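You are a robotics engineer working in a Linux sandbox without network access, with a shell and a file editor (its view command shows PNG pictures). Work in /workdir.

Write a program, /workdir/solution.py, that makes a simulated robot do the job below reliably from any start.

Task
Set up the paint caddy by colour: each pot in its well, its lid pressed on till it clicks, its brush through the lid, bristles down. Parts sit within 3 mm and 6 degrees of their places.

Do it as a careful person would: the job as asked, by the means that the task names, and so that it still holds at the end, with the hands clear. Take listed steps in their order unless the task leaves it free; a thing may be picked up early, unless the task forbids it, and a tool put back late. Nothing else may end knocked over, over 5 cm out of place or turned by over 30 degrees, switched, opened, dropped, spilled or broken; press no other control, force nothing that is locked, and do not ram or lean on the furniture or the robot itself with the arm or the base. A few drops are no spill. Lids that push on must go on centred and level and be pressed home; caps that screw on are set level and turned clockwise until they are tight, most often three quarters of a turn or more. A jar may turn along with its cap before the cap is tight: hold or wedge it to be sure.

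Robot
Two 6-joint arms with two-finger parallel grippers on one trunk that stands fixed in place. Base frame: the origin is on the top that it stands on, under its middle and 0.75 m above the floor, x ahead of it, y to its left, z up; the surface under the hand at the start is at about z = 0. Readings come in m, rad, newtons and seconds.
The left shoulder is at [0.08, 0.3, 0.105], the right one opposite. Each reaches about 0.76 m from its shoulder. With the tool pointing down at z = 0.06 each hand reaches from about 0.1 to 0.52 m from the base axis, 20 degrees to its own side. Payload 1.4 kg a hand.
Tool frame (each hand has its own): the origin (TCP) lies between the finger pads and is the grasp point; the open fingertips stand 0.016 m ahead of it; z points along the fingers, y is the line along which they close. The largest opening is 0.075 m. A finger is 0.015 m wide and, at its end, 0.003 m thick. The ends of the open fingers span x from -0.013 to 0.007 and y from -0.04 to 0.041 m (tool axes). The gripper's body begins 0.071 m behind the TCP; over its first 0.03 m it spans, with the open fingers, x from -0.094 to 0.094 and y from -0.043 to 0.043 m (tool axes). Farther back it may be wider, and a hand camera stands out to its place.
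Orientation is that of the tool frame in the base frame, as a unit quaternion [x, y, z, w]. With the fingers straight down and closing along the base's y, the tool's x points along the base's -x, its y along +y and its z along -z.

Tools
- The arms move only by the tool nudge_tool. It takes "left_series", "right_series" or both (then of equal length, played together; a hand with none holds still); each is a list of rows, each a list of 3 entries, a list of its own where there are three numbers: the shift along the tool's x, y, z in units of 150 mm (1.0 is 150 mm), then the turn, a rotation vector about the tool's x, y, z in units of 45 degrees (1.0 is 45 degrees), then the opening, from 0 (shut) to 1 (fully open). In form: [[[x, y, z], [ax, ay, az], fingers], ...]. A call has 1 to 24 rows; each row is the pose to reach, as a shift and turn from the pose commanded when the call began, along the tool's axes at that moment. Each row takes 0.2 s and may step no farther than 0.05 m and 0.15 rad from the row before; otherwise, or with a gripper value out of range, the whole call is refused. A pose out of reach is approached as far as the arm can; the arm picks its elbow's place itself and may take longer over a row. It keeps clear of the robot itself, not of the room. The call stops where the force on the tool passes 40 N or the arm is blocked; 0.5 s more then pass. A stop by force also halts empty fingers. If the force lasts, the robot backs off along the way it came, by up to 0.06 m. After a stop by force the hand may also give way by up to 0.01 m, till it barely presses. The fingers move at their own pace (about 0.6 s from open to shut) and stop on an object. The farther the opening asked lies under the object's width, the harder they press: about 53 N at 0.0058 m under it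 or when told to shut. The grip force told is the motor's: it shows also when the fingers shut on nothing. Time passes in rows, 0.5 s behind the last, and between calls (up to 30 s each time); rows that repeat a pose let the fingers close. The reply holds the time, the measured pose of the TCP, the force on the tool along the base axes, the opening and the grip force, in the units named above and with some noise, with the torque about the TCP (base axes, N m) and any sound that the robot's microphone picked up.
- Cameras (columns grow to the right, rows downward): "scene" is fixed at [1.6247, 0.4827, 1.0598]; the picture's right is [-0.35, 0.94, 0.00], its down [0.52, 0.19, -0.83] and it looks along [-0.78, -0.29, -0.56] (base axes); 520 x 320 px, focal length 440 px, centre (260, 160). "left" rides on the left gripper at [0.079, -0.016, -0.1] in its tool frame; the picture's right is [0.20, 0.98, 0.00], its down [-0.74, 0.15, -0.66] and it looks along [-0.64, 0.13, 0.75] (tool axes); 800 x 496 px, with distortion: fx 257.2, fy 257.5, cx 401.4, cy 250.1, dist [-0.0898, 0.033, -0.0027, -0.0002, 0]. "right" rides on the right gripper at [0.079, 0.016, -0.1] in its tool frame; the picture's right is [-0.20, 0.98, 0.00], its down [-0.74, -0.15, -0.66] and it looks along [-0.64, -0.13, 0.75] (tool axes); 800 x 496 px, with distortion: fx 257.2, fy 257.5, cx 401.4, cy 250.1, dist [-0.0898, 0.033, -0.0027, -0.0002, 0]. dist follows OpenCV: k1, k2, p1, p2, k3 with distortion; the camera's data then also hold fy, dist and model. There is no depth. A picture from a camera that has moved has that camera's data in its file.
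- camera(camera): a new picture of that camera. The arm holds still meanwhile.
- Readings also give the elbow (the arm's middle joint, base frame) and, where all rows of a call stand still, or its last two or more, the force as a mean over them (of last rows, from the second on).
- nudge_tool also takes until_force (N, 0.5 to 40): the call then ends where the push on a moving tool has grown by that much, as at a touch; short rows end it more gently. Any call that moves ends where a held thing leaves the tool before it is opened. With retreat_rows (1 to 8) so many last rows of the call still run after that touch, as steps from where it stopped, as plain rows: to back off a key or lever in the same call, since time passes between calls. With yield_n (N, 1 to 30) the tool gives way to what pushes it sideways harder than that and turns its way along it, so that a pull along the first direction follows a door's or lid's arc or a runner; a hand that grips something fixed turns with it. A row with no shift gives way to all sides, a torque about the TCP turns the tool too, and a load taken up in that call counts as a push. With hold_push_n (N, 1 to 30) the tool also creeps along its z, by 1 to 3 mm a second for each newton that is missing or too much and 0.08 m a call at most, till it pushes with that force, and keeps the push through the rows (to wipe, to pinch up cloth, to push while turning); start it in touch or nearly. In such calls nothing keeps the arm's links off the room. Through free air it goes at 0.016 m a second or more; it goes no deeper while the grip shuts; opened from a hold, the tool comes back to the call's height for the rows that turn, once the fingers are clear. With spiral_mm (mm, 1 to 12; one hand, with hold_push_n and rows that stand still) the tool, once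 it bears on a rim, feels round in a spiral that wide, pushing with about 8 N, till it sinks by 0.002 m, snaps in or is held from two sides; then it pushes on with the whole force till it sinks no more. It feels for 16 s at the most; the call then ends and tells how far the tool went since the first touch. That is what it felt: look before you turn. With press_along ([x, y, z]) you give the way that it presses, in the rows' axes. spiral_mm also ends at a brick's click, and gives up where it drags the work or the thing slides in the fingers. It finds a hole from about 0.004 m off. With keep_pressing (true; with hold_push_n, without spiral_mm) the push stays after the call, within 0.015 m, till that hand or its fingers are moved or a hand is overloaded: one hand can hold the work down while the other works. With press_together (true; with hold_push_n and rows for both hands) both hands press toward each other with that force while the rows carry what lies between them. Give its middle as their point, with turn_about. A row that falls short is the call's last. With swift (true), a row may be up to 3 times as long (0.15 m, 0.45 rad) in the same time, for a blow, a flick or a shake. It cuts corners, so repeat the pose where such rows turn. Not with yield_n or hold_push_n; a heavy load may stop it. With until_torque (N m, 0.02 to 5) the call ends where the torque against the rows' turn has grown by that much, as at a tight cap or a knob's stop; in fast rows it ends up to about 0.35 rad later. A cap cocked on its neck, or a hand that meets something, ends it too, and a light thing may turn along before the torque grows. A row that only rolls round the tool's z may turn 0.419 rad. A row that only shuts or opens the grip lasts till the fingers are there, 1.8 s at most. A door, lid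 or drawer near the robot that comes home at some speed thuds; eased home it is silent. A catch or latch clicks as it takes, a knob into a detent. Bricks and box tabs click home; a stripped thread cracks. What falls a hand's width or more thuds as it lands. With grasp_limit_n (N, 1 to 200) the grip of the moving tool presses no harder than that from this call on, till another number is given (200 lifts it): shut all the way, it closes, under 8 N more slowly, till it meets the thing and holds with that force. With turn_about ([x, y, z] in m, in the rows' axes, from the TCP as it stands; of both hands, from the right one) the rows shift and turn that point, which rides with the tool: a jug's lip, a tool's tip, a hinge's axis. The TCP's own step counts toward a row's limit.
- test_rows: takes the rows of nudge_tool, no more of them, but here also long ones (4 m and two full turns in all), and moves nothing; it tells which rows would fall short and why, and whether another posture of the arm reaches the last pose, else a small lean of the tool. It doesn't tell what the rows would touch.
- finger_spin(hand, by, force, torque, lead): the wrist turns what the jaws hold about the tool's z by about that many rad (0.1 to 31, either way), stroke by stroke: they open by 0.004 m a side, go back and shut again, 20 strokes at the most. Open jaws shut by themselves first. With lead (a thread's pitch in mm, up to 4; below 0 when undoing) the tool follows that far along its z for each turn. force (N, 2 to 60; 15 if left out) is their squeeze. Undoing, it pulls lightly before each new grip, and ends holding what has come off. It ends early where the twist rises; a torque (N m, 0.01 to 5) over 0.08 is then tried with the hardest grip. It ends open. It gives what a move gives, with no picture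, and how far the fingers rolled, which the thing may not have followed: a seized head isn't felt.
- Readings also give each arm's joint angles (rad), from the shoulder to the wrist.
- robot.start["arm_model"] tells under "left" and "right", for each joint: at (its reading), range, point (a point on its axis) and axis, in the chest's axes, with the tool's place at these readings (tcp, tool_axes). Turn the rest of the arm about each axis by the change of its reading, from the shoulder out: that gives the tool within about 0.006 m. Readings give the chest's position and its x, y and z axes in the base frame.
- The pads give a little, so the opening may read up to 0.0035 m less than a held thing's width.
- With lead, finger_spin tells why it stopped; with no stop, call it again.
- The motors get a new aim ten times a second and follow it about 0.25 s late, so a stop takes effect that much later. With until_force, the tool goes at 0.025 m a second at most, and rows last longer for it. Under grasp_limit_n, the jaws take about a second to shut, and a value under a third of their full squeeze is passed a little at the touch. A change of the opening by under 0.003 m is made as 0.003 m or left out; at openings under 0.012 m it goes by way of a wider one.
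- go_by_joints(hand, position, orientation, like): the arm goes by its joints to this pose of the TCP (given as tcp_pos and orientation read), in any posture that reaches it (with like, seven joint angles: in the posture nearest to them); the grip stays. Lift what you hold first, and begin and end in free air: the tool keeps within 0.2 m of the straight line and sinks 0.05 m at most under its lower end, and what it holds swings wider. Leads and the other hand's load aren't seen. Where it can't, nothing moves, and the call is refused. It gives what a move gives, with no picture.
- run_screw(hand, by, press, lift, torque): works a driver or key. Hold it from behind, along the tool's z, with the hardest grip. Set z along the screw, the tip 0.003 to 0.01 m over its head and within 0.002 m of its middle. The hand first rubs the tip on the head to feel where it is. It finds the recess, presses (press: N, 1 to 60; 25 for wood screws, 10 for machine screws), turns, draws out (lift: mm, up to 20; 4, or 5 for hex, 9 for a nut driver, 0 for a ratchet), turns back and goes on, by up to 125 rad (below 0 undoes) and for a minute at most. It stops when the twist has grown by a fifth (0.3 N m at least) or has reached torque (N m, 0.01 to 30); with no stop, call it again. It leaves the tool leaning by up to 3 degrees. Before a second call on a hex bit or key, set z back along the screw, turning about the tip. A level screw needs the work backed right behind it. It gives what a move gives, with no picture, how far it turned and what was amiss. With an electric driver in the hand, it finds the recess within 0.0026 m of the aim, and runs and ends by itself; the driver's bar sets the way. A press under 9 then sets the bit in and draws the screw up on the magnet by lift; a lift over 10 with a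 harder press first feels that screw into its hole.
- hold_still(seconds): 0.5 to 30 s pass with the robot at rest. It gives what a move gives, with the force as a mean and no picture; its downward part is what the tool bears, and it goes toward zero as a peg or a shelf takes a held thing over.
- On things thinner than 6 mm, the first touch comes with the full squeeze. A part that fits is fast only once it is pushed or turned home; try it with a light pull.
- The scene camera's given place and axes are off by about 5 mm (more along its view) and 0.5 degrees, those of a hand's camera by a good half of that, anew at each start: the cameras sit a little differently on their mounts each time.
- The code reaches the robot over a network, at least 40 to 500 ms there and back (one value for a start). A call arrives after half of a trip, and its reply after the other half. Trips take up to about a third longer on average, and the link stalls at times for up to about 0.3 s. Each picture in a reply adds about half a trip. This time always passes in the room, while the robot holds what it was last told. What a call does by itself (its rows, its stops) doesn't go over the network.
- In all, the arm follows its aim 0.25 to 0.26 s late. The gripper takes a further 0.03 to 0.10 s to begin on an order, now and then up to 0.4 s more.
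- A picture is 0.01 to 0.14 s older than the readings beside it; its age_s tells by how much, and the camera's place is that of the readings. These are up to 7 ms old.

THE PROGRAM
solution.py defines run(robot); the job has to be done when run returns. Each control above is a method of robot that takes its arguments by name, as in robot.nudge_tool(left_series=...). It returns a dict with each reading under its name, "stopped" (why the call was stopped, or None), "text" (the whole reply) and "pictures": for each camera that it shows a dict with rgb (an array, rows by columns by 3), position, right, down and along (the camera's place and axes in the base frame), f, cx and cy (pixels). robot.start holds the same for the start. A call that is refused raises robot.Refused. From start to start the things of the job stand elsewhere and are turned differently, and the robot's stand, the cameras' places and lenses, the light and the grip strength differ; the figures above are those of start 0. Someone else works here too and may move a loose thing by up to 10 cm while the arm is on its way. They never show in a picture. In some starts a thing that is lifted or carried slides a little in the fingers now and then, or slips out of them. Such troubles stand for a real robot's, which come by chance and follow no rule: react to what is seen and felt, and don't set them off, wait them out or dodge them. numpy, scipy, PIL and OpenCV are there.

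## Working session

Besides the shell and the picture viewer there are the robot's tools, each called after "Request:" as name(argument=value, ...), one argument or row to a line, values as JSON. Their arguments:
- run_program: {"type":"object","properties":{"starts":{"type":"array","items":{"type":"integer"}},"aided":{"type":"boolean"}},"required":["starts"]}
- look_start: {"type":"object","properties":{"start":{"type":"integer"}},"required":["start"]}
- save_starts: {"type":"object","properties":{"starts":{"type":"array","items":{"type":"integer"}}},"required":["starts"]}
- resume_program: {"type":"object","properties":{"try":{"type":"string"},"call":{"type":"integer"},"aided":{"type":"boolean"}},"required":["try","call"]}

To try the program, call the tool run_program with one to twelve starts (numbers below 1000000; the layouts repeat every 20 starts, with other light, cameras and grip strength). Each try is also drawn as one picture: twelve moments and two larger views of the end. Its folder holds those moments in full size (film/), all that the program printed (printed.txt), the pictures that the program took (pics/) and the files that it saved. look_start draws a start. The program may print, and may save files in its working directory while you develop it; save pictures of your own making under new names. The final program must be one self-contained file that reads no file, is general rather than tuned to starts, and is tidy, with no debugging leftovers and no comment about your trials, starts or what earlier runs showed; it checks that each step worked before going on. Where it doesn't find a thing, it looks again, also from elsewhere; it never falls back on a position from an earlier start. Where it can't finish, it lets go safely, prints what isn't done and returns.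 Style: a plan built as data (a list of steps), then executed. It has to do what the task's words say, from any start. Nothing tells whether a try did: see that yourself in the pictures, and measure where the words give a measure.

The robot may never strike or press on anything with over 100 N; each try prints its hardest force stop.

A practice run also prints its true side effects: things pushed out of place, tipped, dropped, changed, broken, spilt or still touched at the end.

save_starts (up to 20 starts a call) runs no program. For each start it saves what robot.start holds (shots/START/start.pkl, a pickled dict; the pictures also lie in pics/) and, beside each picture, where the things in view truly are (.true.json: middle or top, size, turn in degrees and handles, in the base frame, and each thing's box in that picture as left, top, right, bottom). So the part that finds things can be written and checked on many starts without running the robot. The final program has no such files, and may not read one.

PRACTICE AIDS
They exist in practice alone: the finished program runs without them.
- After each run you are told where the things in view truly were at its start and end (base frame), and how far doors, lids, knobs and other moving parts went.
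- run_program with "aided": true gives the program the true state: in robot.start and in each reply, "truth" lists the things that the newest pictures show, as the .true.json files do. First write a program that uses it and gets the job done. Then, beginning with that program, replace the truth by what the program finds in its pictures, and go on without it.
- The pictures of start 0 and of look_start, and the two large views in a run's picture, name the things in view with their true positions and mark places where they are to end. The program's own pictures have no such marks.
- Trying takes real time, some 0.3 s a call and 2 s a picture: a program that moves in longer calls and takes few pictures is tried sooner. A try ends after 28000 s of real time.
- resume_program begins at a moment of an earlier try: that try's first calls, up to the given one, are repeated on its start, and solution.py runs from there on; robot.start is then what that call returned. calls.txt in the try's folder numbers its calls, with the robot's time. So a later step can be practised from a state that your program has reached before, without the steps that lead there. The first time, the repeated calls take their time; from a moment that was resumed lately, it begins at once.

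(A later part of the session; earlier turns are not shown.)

```bash
cd /workdir && wc -l src/*.py && cat src/d_job.py
```

```text
  295 src/a_base.py
  193 src/b_vision.py
  284 src/c2_table.py
  304 src/c_arm.py
  457 src/d_job.py
 1533 total

# ---------------------------------------------------------------- the job

class Job:
    YAWS = np.radians(np.arange(-180, 180, 7.5))
    TILTS = np.radians(np.arange(5, 46, 5))

    def __init__(self, robot):
        self.robot, self.table = robot, Table()
        self.arms = [Arm(robot, name) for name in ("left", "right")]
        self.surveyed, self.mat, self.working, self.lookouts = False, None, None, {}
        for arm in self.arms:
            joints = arm.postures(range(-60, 101, 16), np.arange(0.14, 0.5, 0.05), [0.21], (-40, 0, 40), (-6, 14, 29))
            self.lookouts[arm] = joints[arm.clearance(joints, FULL_OPENING, Solids([POLE]), 0.17) > 0.015]

    # Getting about and looking.

    def go(self, arm, joints):
        floor = MAT + size("pot" if self.surveyed else "brush")[1]
        arm.offset = np.eye(4)
        route = arm.route(joints, self.table.solids(arm.held), floor - 0.005)
        dbg("go", arm.name, len(route), mm(arm.true(route)[:, :3, 3]).round().tolist())
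        arm.follow(route)

    def park(self, arm):
        self.go(arm, arm.postures([-25], [0.27], [0.21], [0], [22])[0])

    def travel(self, arm, joints):
        """Go there, with the other arm out of the way."""
        if self.working not in (None, arm):
            self.park(self.working)
        self.working = arm
        self.go(arm, joints)

    def travel_to(self, arm, tool):
        arm.offset = np.eye(4)
        joints, reachable = arm.solve(tool, margin=0.03)
        if not reachable:
            raise Trouble(f"the {arm.name} arm can't reach")
        self.travel(arm, joints)

    def look(self, arm):
        """Take a picture, and correct the arm's idea of its pose by it."""
        view = arm.picture()
        view.cover_fingers(arm.mount, arm.opening + 0.002 * bool(arm.held))
        if arm.held:
            arm.held.frame = arm.here @ arm.in_hand
        self.table.anchor(arm, view)
        dbg(later(view))
        return view

    def lookout(self, arms, points, used=(), weights=1.0):
        """The arm and the posture that show the most of the points, unlike the postures used so far."""
        choices = []
        for arm in arms:
            joints = self.lookouts[arm]
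            near = distance(arm.true(joints)[:, None, :3, 3], points)
            worth = (arm.sees(joints, points) * (1 - near) * weights).sum(1)
            for old in used:
                worth *= np.minimum(distance(joints, old) / 1.2, 1)
            choices.append((worth.max(), arm, joints[worth.argmax()]))
        return max(choices, key=lambda choice: choice[0])[1:]

    def sweep(self, arms, around, spread, count, used):
        """So many arms and unused postures that show the table, first around a place and then ever farther."""
        points = spots(0.03, MAT).reshape(-1, 3)
        weights = np.exp(-distance(points[:, :2], around[:2]) / spread) * (self.table.solids().distance(points) > 0)
        for _ in range(count):
            arm, joints = self.lookout(arms, points, used, weights)
            weights[arm.sees(joints, points)] *= 0.1
            used.append(joints)
            yield arm, joints

    def survey(self):
        """Look the table over, calibrate both arms on the caddy, and find the parts."""
        table, shots = self.table, []

        def shoot(arm, joints):
            self.travel(arm, joints)
            view = arm.picture()
            shots.append((arm, arm.joints, view))
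            return shots[-1]

        def sight(arm, joints, view, trusting):
            view.eye = arm.true(joints) @ arm.mount
            view.cover_fingers(arm.mount, FULL_OPENING)
            guess = table.caddy if trusting else table.spot_caddy(view)
            if guess is not None and table.sight(arm, joints, view, guess):
                table.caddy = guess if table.caddy is None else table.caddy
                table.calibrate([a for a in self.arms if a.sightings])

        for arm in self.arms:
            arm.take_up()
            heading = np.arctan2(-arm.here[1, 0], -arm.here[0, 0])
            arm.glide(pose((*arm.here[:2, 3], 0.21), pointing(heading, np.radians(26))))
        for arm in self.arms:
            ahead = arm.points[0] + (0.22, -0.08 * arm.side, 0)
            tour = [joints for _, joints in self.sweep([arm], ahead, 0.15, 4, [])]
            own = [shoot(arm, joints) for joints in sorted(tour, key=lambda joints: joints[0] * arm.side)]
            arm.mount = finger_mount([shot[2] for shot in own], arm.mount, FULL_OPENING)
            dbg("mount", mm(arm.mount[:3, 3]))
            for shot in own:
                sight(*shot, trusting=False)
        for arm in self.arms[::-1]:
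            used = [shot[1] for shot in shots if shot[0] is arm]
            for count in range(7):
                if count >= 2 and len(arm.sightings) >= 3:
                    break
                wells = carry(pose((0.35, 0, CADDY_TOP)) if table.caddy is None else table.caddy, WELLS)
                used.append(self.lookout([arm], wells, used)[1])
                sight(*shoot(arm, used[-1]), trusting=bool(arm.sightings))
        if not all(arm.sightings for arm in self.arms):
            raise Trouble("the caddy wasn't found")
        for arm, joints, view in shots:
            if not any(joints is sighting[0] for sighting in arm.sightings):
                sight(arm, joints, view, trusting=True)
        for arm, joints, view in shots:
            view.eye = arm.true(joints) @ arm.mount
        dbg("caddy", desc(table.caddy), table.layout, [mm(a.errors) for a in self.arms])
        for thing in table.parts.values():
            frame = table.search([shot[2] for shot in shots], thing, table.caddy[:3, 3], np.inf)
            if frame is not None:
                table.record(thing, frame)
        dbg([keep(shot[2]) for shot in shots])
        for thing in table.parts.values():
            self.find(thing)
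        self.surveyed = True
        feet = [t.frame[:2, 3] for t in table.parts.values() if t.frame is not None and lean(t.frame) < 6]
        corners = carry(table.caddy, np.array([(x, y, 0) for x in (-1, 1) for y in (-1, 1)]) * CADDY_HALF)
        self.mat = cv2.convexHull(np.float32(feet + list(corners[:, :2])))

    def find(self, thing):
        """Look for a part whose place isn't known, from ever new places; gives whether it is known now."""
        kin = [t.last_seen for t in self.table.parts.values() if t.kind == thing.kind and t.last_seen is not None]
        around = np.mean(kin or [self.table.caddy[:3, 3]], axis=0) if thing.last_seen is None else thing.last_seen
        spread = (0.2 if thing.last_seen is None else 0.06) * (1 + len(thing.sought_from) / 8)
        for arm, joints in self.sweep(self.arms, around, spread, 8, thing.sought_from):
            if thing.sure:
                break
            dbg("find", thing)
            self.travel(arm, joints)
            self.table.track(self.look(arm), around)
        return thing.sure

    # Choosing how.

    def rate(self, arm, thing, frames, grips, lift):
        """The costs of gripping the part at these frames in these ways."""
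        force = PRESS[3] * (thing.kind == "lid" and frames[..., 2, 3].max() > CADDY_TOP)
        return arm.rate(frames @ grips, lift, GRIP_OPENING[thing.kind], self.table.solids(thing), force)

    def rate_grips(self, arm, thing, frame, lift):
        """The least cost for each tilt of gripping the part at this frame, and the yaw that gives it."""
        costs = self.rate(arm, thing, frame, grip_on(thing.kind, self.YAWS[None], self.TILTS[:, None]), lift)
        return costs.min(1) + ((np.degrees(self.TILTS) - BEST_TILT[thing.kind]) / 18) ** 2, self.YAWS[costs.argmin(1)]

    def choose(self, thing):
        """The arm and grip for the part's next move, and where to; by way of the mat if no arm can do it all."""
        seat = self.table.seat(thing)
        picks = {arm: self.rate_grips(arm, thing, thing.frame, LIFT) for arm in self.arms}
        puts = {arm: self.rate_grips(arm, thing, pose(seat), hover(thing, seat))[0] for arm in self.arms}
        choices = []

        def offer(arm, foot, costs, extra):
            total = picks[arm][0] + costs + extra
            k = total.argmin()
            choices.append((total[k], arm, grip_on(thing.kind, picks[arm][1][k], self.TILTS[k]), foot, k))

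        for arm in self.arms:
            offer(arm, seat, puts[arm], 1.5 * (arm is not self.working))
        if min(choice[0] for choice in choices) > 22 and thing.kind != "brush":
            for first, second in itertools.product(self.arms, repeat=2):
                if np.isfinite(picks[first][0].min() + puts[second].min()):
                    for foot in self.free_spots(thing, first, second):
                        there = {arm: self.rate_grips(arm, thing, pose(foot), LIFT)[0] for arm in {first, second}}
                        offer(first, foot, there[first], (there[second] + puts[second]).min())
        cost, arm, grip, foot, k = min(choices, key=lambda choice: choice[0])
        dbg("choose", thing, desc(thing.frame), arm.name, "cost %.1f" % cost, "tilt", np.degrees(self.TILTS[k]).round(), "yaw", np.degrees(picks[arm][1][k]).round(), "relay" if foot is not seat else "", mm(foot))
        return (arm, grip, foot) if np.isfinite(cost) else None

    def free_spots(self, thing, *arms):
        """A few free places on the mat, the nearest to the arms first."""
        feet = spots(0.015, MAT).reshape(-1, 3)
        feet = feet[[cv2.pointPolygonTest(self.mat, (x, y), True) > 0 for x, y, _ in feet.tolist()]]
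        feet = feet[self.table.solids().distance(feet + 0.01 * UP) > thing.radius + 0.016]
        reach = np.max([np.abs(distance(feet, arm.points[0]) - 0.33) for arm in arms], axis=0)
        chosen = []
        for foot in feet[reach.argsort()]:
            if len(chosen) < 10 and all(distance(foot, other) > 0.035 for other in chosen):
                chosen.append(foot)
        return chosen

    # Handling.

    def lower(self, arm, goal, point, entry, tolerance, stride):
        """Lower the tool onto a goal pose, keeping a point of the hand on its plumb line.

        From entry above the goal on, it may meet something; gives how far above the goal it ends.
        """
        def off():
            return carry(arm.here, point[None])[0] - carry(goal, point[None])[0]

        def sink(height):
            arm.creep(raised(arm.here, height - off()[2]), point, -off()[:2])
            dbg("   sink %.1f" % mm(height), mm(off()), mm(step_to(arm.here, goal)[:3]), arm.force)

        free = arm.force[2]
        for _ in range(8):
            gap, askew = off()[2] - entry, np.linalg.norm(step_to(goal, arm.here)[:3])
            if arm.force[2] > free + 2 * TOUCH or askew > 0.07:
                return off()[2]
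            if gap < 0.002 or (gap < 0.008 and np.linalg.norm(off()[:2]) < tolerance):
                break
            if gap > 0.012 and askew > 0.008:
                arm.creep(raised(goal, entry + gap - 0.006))
                dbg("   turn", mm(off()), mm(step_to(arm.here, goal)[:3]), arm.force)
            else:
                sink(entry + max(0.55 * gap, 0.0015))
        free = arm.force[2]
        for _ in range(int(entry / stride) + 6):
            if off()[2] < 0.0012 or arm.force[2] > free + TOUCH:
                break
            sink(max(off()[2] - stride, 0))
        for _ in range(3):
            if np.linalg.norm(off()[:2]) > tolerance and off()[2] < 0.003:
                sink(off()[2])
        return off()[2]

    def pick(self, arm, thing, grip):
        """Grip a part and lift it."""
        entry = thing.height - GRIP_HEIGHT[thing.kind] + 0.009
        planned, arm.grip = thing.frame @ grip, GRIP_OPENING[thing.kind]
        self.travel_to(arm, raised(planned, entry + 0.028))
        if thing not in self.table.track(self.look(arm), thing.middle):
            thing.sure = False
            raise Trouble("it isn't seen where it was")
        tool = thing.frame @ grip
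        change = step_to(tool, planned)
        dbg("pick", thing, desc(thing.frame), "change", mm(change), "hand off", mm(step_to(arm.here, tool)))
        room = arm.clearance(arm.solve(tool[None])[0], arm.grip, self.table.solids(thing), 0.0)[0]
        if np.linalg.norm(change[3:]) > 0.015 or np.linalg.norm(change[:3]) > 0.15 or room < 0.002:
            raise Trouble("things have moved")
        if self.lower(arm, tool, PINCH, entry, 0.002, 0.012) > 0.004:
            raise Trouble("the fingers met something")
        in_hand = inverse(arm.here) @ thing.frame
        axis = unit(in_hand[:3, 2] * (1, 0, 1))
        held_at = carry(in_hand, UP[None] * GRIP_HEIGHT[thing.kind])[0] * (1, 0, 1)
        arm.in_hand = standing(held_at - axis * GRIP_HEIGHT[thing.kind], axis)
        arm.held, arm.jolted, thing.sure = thing, False, False
        arm.set_grip(0.0)
        self.check_grip(arm)
        if thing.kind == "brush" and self.table.on_caddy(thing.middle):
            self.draw_out(arm)
        else:
            arm.glide(raised(arm.here, LIFT))
        self.check_grip(arm)

    def draw_out(self, arm):
        """Draw the held brush out of its lid, along its own axis."""
        start, point = arm.here @ arm.in_hand, arm.in_hand[:3, 3]
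        for _ in range(14):
            drawn = carry(arm.here, point[None])[0] - start[:3, 3]
            if drawn[2] < LIFT - 0.005:
                astray = drawn - start[:3, 2] * drawn[2] / start[2, 2]
                arm.creep(pose(STRIDE["brush"] * start[:3, 2]) @ arm.here, point, -astray[:2])
                dbg("   draw", mm(drawn), mm(astray), arm.force)

    def check_grip(self, arm):
        if not arm.holding():
            raise Trouble("it isn't in the fingers")

    def line_up(self, arm, foot):
        """Bring the held part upright above a place and measure it there; gives the pose to put it down in."""
        thing, table = arm.held, self.table
        lift = hover(thing, foot)
        for _ in range(3):
            frames = pose(foot, turn(np.outer(self.YAWS, UP)))
            costs = self.rate(arm, thing, frames, inverse(arm.in_hand), lift)
            if np.isinf(costs.min()):
                raise Trouble("it can't be put there as it is held")
            frame, before = frames[costs.argmin()], arm.in_hand
            self.travel_to(arm, raised(frame, lift) @ inverse(before))
            self.check_grip(arm)
            view = self.look(arm)
            measured = table.measure_load(arm, view)
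            if thing.kind == "lid" and foot[2] > MAT and not table.verify(view, table.beneath(thing)[0]):
                raise Trouble("its pot isn't in the well")
            change = step_to(arm.in_hand, before)
            if measured and np.linalg.norm(change[:3]) < 0.1 and np.linalg.norm(change[3:]) < 0.012:
                break
        dbg("hover", thing, desc(pose(-foot) @ arm.here @ arm.in_hand), truth(thing, self.table))
        return frame

    def insert(self, arm, foot):
        """Lower the held part into a place, trying again beside it where it meets an edge."""
        thing, clicks, on_caddy = arm.held, arm.clicks, foot[2] > MAT
        entry, pause, stride = mouth(thing, foot) - foot[2], PAUSE[thing.kind] * on_caddy, STRIDE[thing.kind]
        for aside in ASIDE if on_caddy or thing.kind == "brush" else ASIDE[:2]:
            frame = self.line_up(arm, foot + aside)
            tool = frame @ inverse(arm.in_hand)
            arm.glide(raised(tool, entry + 0.024))
            self.look(arm)
            dbg("near", thing, desc(pose(-foot) @ arm.here @ arm.in_hand), truth(thing, self.table))
            left = pause + self.lower(arm, raised(tool, pause), arm.in_hand[:3, 3], entry - pause, 0.0006, stride)
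            if thing.kind == "brush" and on_caddy and left < pause + 0.004:
                self.table.thread_load(arm, self.look(arm))
                dbg("pause", thing, desc(pose(-foot) @ arm.here @ arm.in_hand), truth(thing, self.table))
                tool = pose(-aside - arm.drift) @ frame @ inverse(arm.in_hand)
                left = self.lower(arm, tool, arm.in_hand[:3, 3], 0.0, 0.0006, stride)
            dbg("left %.1f" % mm(left), thing, "BLOCKED" * int(left >= JAMMED[thing.kind]))
            self.check_grip(arm)
            if left < JAMMED[thing.kind] and (thing.kind != "lid" or not on_caddy or self.press_on(arm, clicks)):
                return
            self.lift_out(arm)
        raise Trouble("it doesn't go in")

    def lift_out(self, arm):
        """Raise the held part straight up, clear of whatever it was to go into."""
        arm.jolted = True
        arm.glide(raised(arm.here, max(HOVER[arm.held.kind] - (arm.here @ arm.in_hand)[2, 3], 0.002)))

    def press_on(self, arm, clicks):
        """Press the held lid ever harder, till the arm has heard more than so many clicks; gives whether it has."""
        top = carry(arm.in_hand, UP[None] * arm.held.height)[0]
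        with suppress(Trouble):
            for force in PRESS:
                if arm.clicks > clicks:
                    break
                arm.press(top, force)
                dbg("press", force, desc(pose(-self.table.seat(arm.held)) @ arm.here @ arm.in_hand), arm.force, arm.clicks)
            arm.press(top, 2)
        arm.held.clicked = arm.clicks > clicks
        return arm.held.clicked

    def let_go(self, arm):
        thing, arm.held = arm.held, None
        self.table.record(thing, arm.here @ arm.in_hand, sure=False)
        arm.set_grip(GRIP_OPENING[thing.kind])
        arm.glide(raised(arm.here, thing.height - GRIP_HEIGHT[thing.kind] + 0.04))

    def put(self, arm, foot):
        """Put the held part into a place, and see that it is there."""
        thing = arm.held
        self.insert(arm, foot)
        thing.placings += 1
        self.let_go(arm)
        meant = thing.frame
        if self.table.recheck(self.look(arm), thing, meant) and thing.kind == "brush" and foot[2] > MAT:
            arm.drift += 0.4 * capped((thing.frame - meant)[:3, 3] * (1, 1, 0) - arm.drift, 0.003)
            dbg("drift", mm(arm.drift), "meant", mm(meant[:3, 3] - foot), "got", mm(thing.frame[:3, 3] - foot))
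        dbg("placed", thing, thing.sure, "home", self.table.home(thing), truth(thing, self.table))

    def set_down(self, arm):
        """Put a part that can't go home on the mat, or else let it go where it meets something."""
        thing = arm.held
        sleeve = self.table.sleeves.get(thing.colour) if thing.kind == "brush" else None
        for foot in [sleeve.frame[:3, 3]] if sleeve else self.free_spots(thing, arm)[:4]:
            with suppress(Trouble, self.robot.Refused):
                if arm.held and arm.holding():
                    self.lift_out(arm)
                    self.put(arm, foot)
        if arm.held and arm.holding():
            drop = (arm.here @ arm.in_hand)[2, 3] - MAT
            with suppress(Trouble, self.robot.Refused):
                self.lower(arm, raised(arm.here, -drop), arm.in_hand[:3, 3], drop, 0.002, 0.008)
            self.let_go(arm)

    def recover(self, arm):
        """After trouble, get the hand empty, open and clear."""
        arm.shunned = np.vstack([arm.shunned, arm.joints])
        with suppress(Trouble, self.robot.Refused):
            if arm.held and arm.holding():
                self.set_down(arm)
        with suppress(Trouble, self.robot.Refused):
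            if arm.held:
                thing, arm.held = arm.held, None
                self.table.record(thing, arm.here @ arm.in_hand, sure=False)
                thing.forget()
                arm.set_grip(GRIP_OPENING[thing.kind])
            arm.glide(raised(arm.here, np.clip(0.2 - arm.here[2, 3], 0.01, 0.05)))

    # The steps.

    def set_up(self, thing):
        """Bring a part home."""
        for _ in range(6):
            if self.table.home(thing) or not all(map(self.table.home, self.table.beneath(thing))):
                return
            try:
                if not self.find(thing):
                    return
                if not (self.table.home(thing) or thing.clicked):
                    move = self.choose(thing)
                    if move is None:
                        return
                    arm, grip, foot = move
                    self.pick(arm, thing, grip)
                    self.put(arm, foot)
                    dbg(checkpoint(self))
            except (Trouble, self.robot.Refused) as trouble:
                print(f"{thing}: {trouble}")
                dbg("TROUBLE", checkpoint(self))
                self.recover(self.working)

    def inspect(self):
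        """Look the caddy over, to see that all is still in its place."""
        arm, joints = self.lookout([self.working], carry(self.table.caddy, WELLS))
        self.travel(arm, joints)
        view = self.look(arm)
        for colour in COLOURS:
            pot, lid, brush = (self.table.parts[kind, colour] for kind in KINDS)
            self.table.verify(view, brush if lid.clicked else pot)

    def plan(self):
        """All pots, then the lids, then the brushes; of each kind the far row first."""
        def order(thing):
            x, y, _ = self.table.seat(thing) - self.table.caddy[:3, 3]
            return KINDS.index(thing.kind), x < 0, y

        parts = sorted(self.table.parts.values(), key=order)
        if ONLY: parts = [p for p in parts if p.colour in ONLY]  # dbg
        return [(self.set_up, thing) for thing in parts] + [(self.inspect,)]

    def undone(self):
        if ONLY: return [str(t) for t in self.table.parts.values() if t.colour in ONLY and not self.table.home(t)]  # dbg
        return [str(thing) for thing in self.table.parts.values() if not self.table.home(thing)]


def mouth(thing, foot):
    """The height from which on a part may meet something on its way down to a place."""
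    if foot[2] > MAT:
        return MOUTH[thing.kind]
    return SLEEVE_TOP if thing.kind == "brush" else MAT + 0.008


def hover(thing, foot):
    """How far above its place a part is brought before it is lowered."""
    return HOVER[thing.kind] - foot[2]


ONLY = None  # dbg


def run(robot):
    job = Job(robot)
    try:
        job.survey()
        plan = job.plan()
        for _ in range(3):
            if job.undone():
                for action, *arguments in plan:
                    action(*arguments)
    except (Trouble, robot.Refused) as trouble:
        print(f"Stopped: {trouble}.")
    with suppress(Trouble, robot.Refused):
        job.park(job.working)
    print(f"Not done: {', '.join(job.undone())}." if job.undone() else "The caddy is set up.")
```

```bash
cd /workdir && cat src/a_base.py
```

```text
"""Set up a paint caddy by colour: each pot in its well, its lid pressed on, its brush through the lid.

The hand cameras guide everything. The caddy's six rings serve as a target that calibrates the
arms, the parts are measured by fitting their outlines, and each part is measured again in the
fingers before it goes in. Lengths are in metres, poses are 4 x 4 matrices in the base frame.
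"""
import itertools
from contextlib import suppress

import cv2
import numpy as np
from scipy.linalg import block_diag
from scipy.optimize import least_squares
from scipy.sparse.csgraph import dijkstra
from scipy.spatial.transform import Rotation

KINDS = ("pot", "lid", "brush")
COLOURS = ("red", "orange", "yellow", "green", "blue", "purple")
PLAIN, BLIND = 6, 7  # pixel labels besides the colours

# The kit. Profiles are (radius, height) from the foot up.
MAT = 0.009
CADDY_TOP = 0.037
CADDY_HALF = (0.088, 0.133, 0.0185)
WELL_PITCH = 0.088
WELLS = WELL_PITCH * np.array([(i - 0.5, j - 1, 0) for i in range(2) for j in range(3)])
SLEEVE_TOP = 0.069
PROFILES = {
    "ring": [(0.0358, 0.0)],
    "pot": [(0.0236, 0.0), (0.0246, 0.001), (0.0246, 0.0548), (0.0234, 0.056)],
    "lid": [(0.0284, 0.0), (0.0284, 0.0153), (0.0274, 0.0163)],
    "funnel": [(0.014, 0.0163)],  # its mouth, which stands out where the top of a lid shines
    "brush": [(0.0049, 0.0422), (0.0055, 0.11), (0.0051, 0.141), (0.0034, 0.1493)],  # its coloured handle
    "stub": [(0.0051, 0.0565), (0.0055, 0.11), (0.0051, 0.141), (0.0034, 0.1493)],  # what shows of it in a sleeve
    "sleeve": [(0.0105, 0.0), (0.0105, SLEEVE_TOP - MAT)],
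}
PROFILES["shaft"] = PROFILES["brush"]  # without the top face, which may shine white
SEAT = {"pot": 0.017, "lid": 0.0605, "brush": 0.021}  # height of a part's foot when it is home
WAIST = 0.047  # where the lid's hole is on a brush that is home
PLAY = 0.0013  # of a brush in that hole
TIPPED = 0.0035  # a brush whose top is farther from the middle of the hole doesn't stand on its foot
MOUTH = {"pot": CADDY_TOP, "lid": 0.073, "brush": 0.077}  # height of what it goes into
HOVER = {"pot": 0.105, "lid": 0.118, "brush": 0.118}  # height of its foot on the way there
GRIP_HEIGHT = {"pot": 0.037, "lid": 0.0115, "brush": 0.122}
GRIP_OPENING = {"pot": 0.070, "lid": 0.075, "brush": 0.034}
BEST_TILT = {"pot": 15, "lid": 15, "brush": 28}
STRIDE = {"pot": 0.006, "lid": 0.004, "brush": 0.008}  # of the steps by which it is lowered into its place
PAUSE = {"pot": 0.0, "lid": 0.002, "brush": 0.022}  # so far above its place it is pressed, or aimed once more
JAMMED = {"pot": 0.009, "lid": 0.0065, "brush": 0.012}  # stopped so far above its place, it rests on an edge
ASIDE = np.array([(0, 0, 0), (0, 0, 0), (18, 0, 0), (-9, 16, 0), (-9, -16, 0), (-22, 0, 0), (11, 19, 0),
                  (11, -19, 0)]) / 10000  # where to try then
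PRESS = (15, 20, 25, 29, 32, 35)  # newtons on a lid, till it clicks
LIFT = 0.075
TOUCH = 4.5  # newtons that tell a touch from the friction of the joints
SIGHT = 0.45  # how far a hand camera sees well
NEAR = 0.13  # parts so near the work are checked in each picture
WORK_AREA = ((0.06, 0.62), (-0.66, 0.66))

# The hand, in the tool frame.
FULL_OPENING = 0.075
PINCH = np.array([0.0, 0.0, 0.010])
FINGER_EDGES = np.array([[(7, 1.6, 15.5), (7, 6.2, -10.3)], [(7, 6.2, -10.3), (7, 22.4, -47)],
                         [(-4.5, 0, 16), (-31.8, 0, -18)]]) / 1000
FINGER_HULLS = [np.array(hull) / 1000 for hull in (
    [(7, 0, 16), (7, 2, 16), (-5, 0, 17), (7, 6.5, -10), (7, 0, -10), (-27, 0, -11)],
    [(7, 0, -10), (7, 6.5, -10), (-27, 0, -11), (7, 24, -51), (7, 24, -68), (7, 0, -68), (-50, 0, -45)])]
FINGER_BALLS = np.array([
    (2, 2, 12, 4.5), (-2, 2, 5, 7), (-6, 2, -5, 10), (1, 4, -15, 6), (-16, 3, -16, 10), (-2, 7, -27, 9),
    (-24, 6, -28, 11), (-3, 11, -40, 11), (-22, 10, -40, 12), (-42, 8, -44, 11), (-4, 12, -55, 12),
    (-25, 12, -57, 13), (-48, 12, -57, 13), (-70, 12, -60, 12), (-85, 12, -63, 9)]) / 1000
BODY_BALLS = np.array([(x, y, -85, 20) for x in (-75, -45, -12) for y in (-30, 0, 30)]
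                      + [(-45, 0, z, 34) for z in (-115, -150, -185)]) / 1000

# Spreads of a turn and a shift.
LOOSE = np.repeat([0.1, 0.05], 3)
SLACK = np.repeat([0.004, 0.001], 3)
FREE = np.repeat([0.15, 0.01], 3)
STANDING = np.array([0.002, 0.002, 0.002, 0.01, 0.01, 0.0015])
SLEEVED = np.array([0.002, 0.002, 0.002, 0.01, 0.01, 0.0002])
SEATED = {"pot": np.array([0.002, 0.002, 0.002, 0.001, 0.001, 0.0005]),
          "lid": np.array([0.002, 0.002, 0.002, 0.002, 0.002, 0.0003]),
          "brush": np.array([0.06, 0.06, 0.002, 0.001, 0.001, 0.0005])}
LEANS = np.array(list(itertools.product(np.linspace(-0.36, 0.36, 19), np.linspace(-0.36, 0.36, 19), [0])))
PINCHED = np.array([0.01, 0.1, 0.01, 0.003, 0.001, 0.003])
STEADY = np.array([0.01, 0.005, 0.01, 0.0012, 0.001, 0.0025])  # a held brush that hasn't met anything
SWELL = 0.3  # pixels by which an outline may seem too wide or too narrow

UP = np.array([0.0, 0.0, 1.0])


class Trouble(Exception):
    """A step did not go as meant."""


# ---------------------------------------------------------------- geometry

def unit(v):
    return v / np.maximum(np.linalg.norm(v, axis=-1, keepdims=True), 1e-12)


def capped(v, length):
    return unit(v) * min(np.linalg.norm(v), length)


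def dot(a, b):
    return (a * b).sum(-1)


def turn(vector):
    vector = np.asarray(vector, float)
    return Rotation.from_rotvec(vector.reshape(-1, 3)).as_matrix().reshape(vector.shape + (3,))


def pose(position=(0, 0, 0), rotation=np.eye(3)):
    position = np.asarray(position, float)
    result = np.zeros(np.broadcast_shapes(position.shape[:-1], rotation.shape[:-2]) + (4, 4))
    result[..., :3, :3], result[..., :3, 3], result[..., 3, 3] = rotation, position, 1
    return result


def inverse(frame):
    back = np.swapaxes(frame[..., :3, :3], -1, -2)
    return pose(-dot(back, frame[..., None, :3, 3]), back)


def carry(frame, points):
    """Points (n, 3) given in a frame, or in many frames, in the base frame."""
    return points @ np.swapaxes(frame[..., :3, :3], -1, -2) + frame[..., None, :3, 3]


def moved(frame, step):
    """The frame turned by step[:3] about its origin and shifted by step[3:]."""
    return pose(frame[..., :3, 3] + step[..., 3:], turn(step[..., :3]) @ frame[..., :3, :3])


def step_to(goal, frame):
    """The step for which moved(frame, step) is the goal."""
    spin = goal[..., :3, :3] @ np.swapaxes(frame[..., :3, :3], -1, -2)
    vector = Rotation.from_matrix(spin.reshape(-1, 3, 3)).as_rotvec().reshape(spin.shape[:-1])
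    return np.concatenate([vector, goal[..., :3, 3] - frame[..., :3, 3]], -1)


def raised(frame, height):
    return pose(np.multiply.outer(height, UP)) @ frame


def standing(foot, axis=UP):
    """The pose of a round thing from its foot and axis."""
    axis = np.asarray(axis, float)
    about = unit(np.cross(UP, axis) + [1e-9, 0, 0])
    return pose(foot, turn(about * np.arccos(np.clip(axis[..., 2:], -1, 1))))


def pointing(yaw, tilt):
    """The tool pointing down, its fingers tilted away from its camera toward the heading yaw."""
    return turn(np.multiply.outer(yaw, UP)) @ turn(np.multiply.outer(tilt, [0, -1, 0])) @ np.diag([-1.0, 1, -1])


def backed(tool, distance):
    """The tool drawn back as straight up as it can go without moving across its fingers."""
    across = tool[..., :3, 1]
    return pose(unit(UP - across * across[..., 2:]) * np.asarray(distance)[..., None]) @ tool


def grip_on(kind, yaw, tilt):
    """The tool's pose in the frame of a part that it grips."""
    return pose(UP * GRIP_HEIGHT[kind], pointing(yaw, tilt)) @ pose(-PINCH)


def spots(cell, height):
    """A grid over the work area."""
    return np.stack(np.meshgrid(*(np.arange(*span, cell) for span in WORK_AREA), [height], indexing="ij"), -1)[:, :, 0]


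def distance(a, b):
    return np.linalg.norm(a - b, axis=-1)


def lean(frame):
    return np.degrees(np.arccos(np.clip(frame[..., 2, 2], -1, 1)))


def size(kind):
    """Radius and height."""
    return np.max(PROFILES[kind], axis=0)


POLE = (pose((0, 0, 0.5)), (0.05, 0.05, 0.5), True)  # the robot's trunk
FOOT_HALF = (0.042, 0.106, 0.067)  # the room that the robot keeps free round the foot of an arm


class Thing:
    """A round thing; its frame lies in the middle of its foot, with z along its axis."""

    def __init__(self, kind, colour=None, frame=None):
        self.kind, self.colour, self.frame = kind, colour, frame
        self.radius, self.height = size(kind)
        self.sure = False  # whether a picture has shown it at its frame
        self.clicked, self.last_seen, self.placings = False, None, 0
        self.sought_from = []  # the postures from which it has been looked for since it was last seen

    def __str__(self):
        return f"{self.colour} {self.kind}"

    @property
    def middle(self):
        return self.frame[:3, 3] + self.frame[:3, 2] * self.height / 2

    def forget(self):
        self.frame, self.sure = None, False

    def solid(self):
        return pose(self.middle, self.frame[:3, :3]), (self.radius, self.radius, max(self.height / 2, 0.001)), True

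    def balls(self):
        """Balls (x, y, z, radius) that fill its outside, in its own frame."""
        small = min(self.radius, 0.006)
        angles = np.linspace(0, 2 * np.pi, 12 if self.radius > small else 1, endpoint=False)
        heights = np.linspace(small, self.height - small, int(self.height / 0.014) + 1)
        ring = self.radius - small
        return np.array([(ring * np.cos(a), ring * np.sin(a), z, small) for a in angles for z in heights])


class Solids:
    """Cylinders and boxes, each given as (frame, half sizes, whether it is round).

    Those that are alike have the colour of what is looked for, so that they hide it even from behind.
    """

    def __init__(self, solids, alike=()):
        self.alike = np.array([False] * len(solids) + [True] * len(alike))[:, None]
        solids = [*solids, *alike]
        self.into = inverse(np.array([s[0] for s in solids]))
        self.half = np.array([s[1] for s in solids], float)[:, None]
        self.round = np.array([s[2] for s in solids])[:, None]

    def distance(self, points):
        local = carry(self.into, points.reshape(-1, 3))
        over = np.abs(local) - self.half
        x = np.where(self.round, np.hypot(local[..., 0], local[..., 1]) - self.half[..., 0], over[..., 0])
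        y, z = np.where(self.round, -1.0, over[..., 1]), over[..., 2]
        outside = np.sqrt(np.maximum(x, 0) ** 2 + np.maximum(y, 0) ** 2 + np.maximum(z, 0) ** 2)
        inside = np.minimum(np.maximum(np.maximum(x, y), z), 0)
        return (outside + inside).min(0).reshape(points.shape[:-1])

    def hide(self, eye, points):
        """Which of the points a solid hides from the eye."""
        start = carry(self.into, eye[None])
        ray = carry(self.into, points) - start + 1e-12
        half = self.half + [0.002, 0.002, 0.0]
        ends = np.stack([(-half - start) / ray, (half - start) / ray])
        enter, leave = ends.min(0).max(-1), ends.max(0).min(-1)
        a, b = dot(ray[..., :2], ray[..., :2]), dot(ray[..., :2], start[..., :2])
        square = b * b - a * (dot(start[..., :2], start[..., :2]) - half[..., 0] ** 2)
        root = np.sqrt(np.maximum(square, 0))
        enter = np.where(self.round, np.maximum(enter, (-b - root) / a), enter)
        leave = np.where(self.round, np.minimum(leave, (-b + root) / a), leave)
        return ((enter < leave) & (leave > 0) & ((leave < 0.99) | self.alike)).any(0)


def outline(kind, frames, eye, count):
    """The outline of a round thing at each of the frames as seen from the eye.

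    Gives points, their outward directions across the view, and which of them are on the outline.
    """
    profile = np.array(PROFILES[kind])
    along = np.diff(profile, axis=0)
    faces = np.vstack([(0, -1), unit(np.c_[along[:, 1], -along[:, 0]]), (0, kind != "shaft")])
    seen_from = carry(inverse(frames), eye[None])
    angles = np.linspace(0, 2 * np.pi, count, endpoint=False)
    radial = np.c_[np.cos(angles), np.sin(angles), np.zeros(count)]
    points, normals, valid = [], [], []
    for i, (radius, height) in enumerate(profile):
        circle = radial * radius + UP * height
        sight = seen_from - circle
        below, above = (dot(sight, radial * face[0] + UP * face[1]) > 0 for face in faces[i:i + 2])
        normal = unit(np.cross(np.cross(UP, radial), sight))
        inner = profile[:, 1].mean() * UP - circle
        points.append(np.broadcast_to(circle, sight.shape))
        normals.append(-normal * np.sign(dot(normal, inner))[..., None])
        valid.append(below != above)
    for start, run, face in zip(profile, along, faces[1:]):
        share = (np.arange(int(run[1] * count * 4)) + 0.5) / max(int(run[1] * count * 4), 1)
        cosine = (start[0] - face[1] * (seen_from[..., 2] - start[1]) / face[0]) / np.hypot(
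            seen_from[..., 0], seen_from[..., 1])
        for side in (-1, 1):
            angle = np.arctan2(seen_from[..., 1], seen_from[..., 0]) + side * np.arccos(np.clip(cosine, -1, 1))
            out = np.stack([np.cos(angle), np.sin(angle), 0 * angle], -1)
            line = out * (start[0] + share * run[0])[:, None] + UP * (start[1] + share * run[1])[:, None]
            points.append(line)
            normals.append(np.broadcast_to(out * face[0] + UP * face[1], line.shape))
            valid.append(np.broadcast_to(np.abs(cosine) < 1, line.shape[:-1]))
    points, normals, valid = (np.concatenate(part, 1) for part in (points, normals, valid))
    return carry(frames, points), normals @ np.swapaxes(frames[:, :3, :3], 1, 2), valid
```

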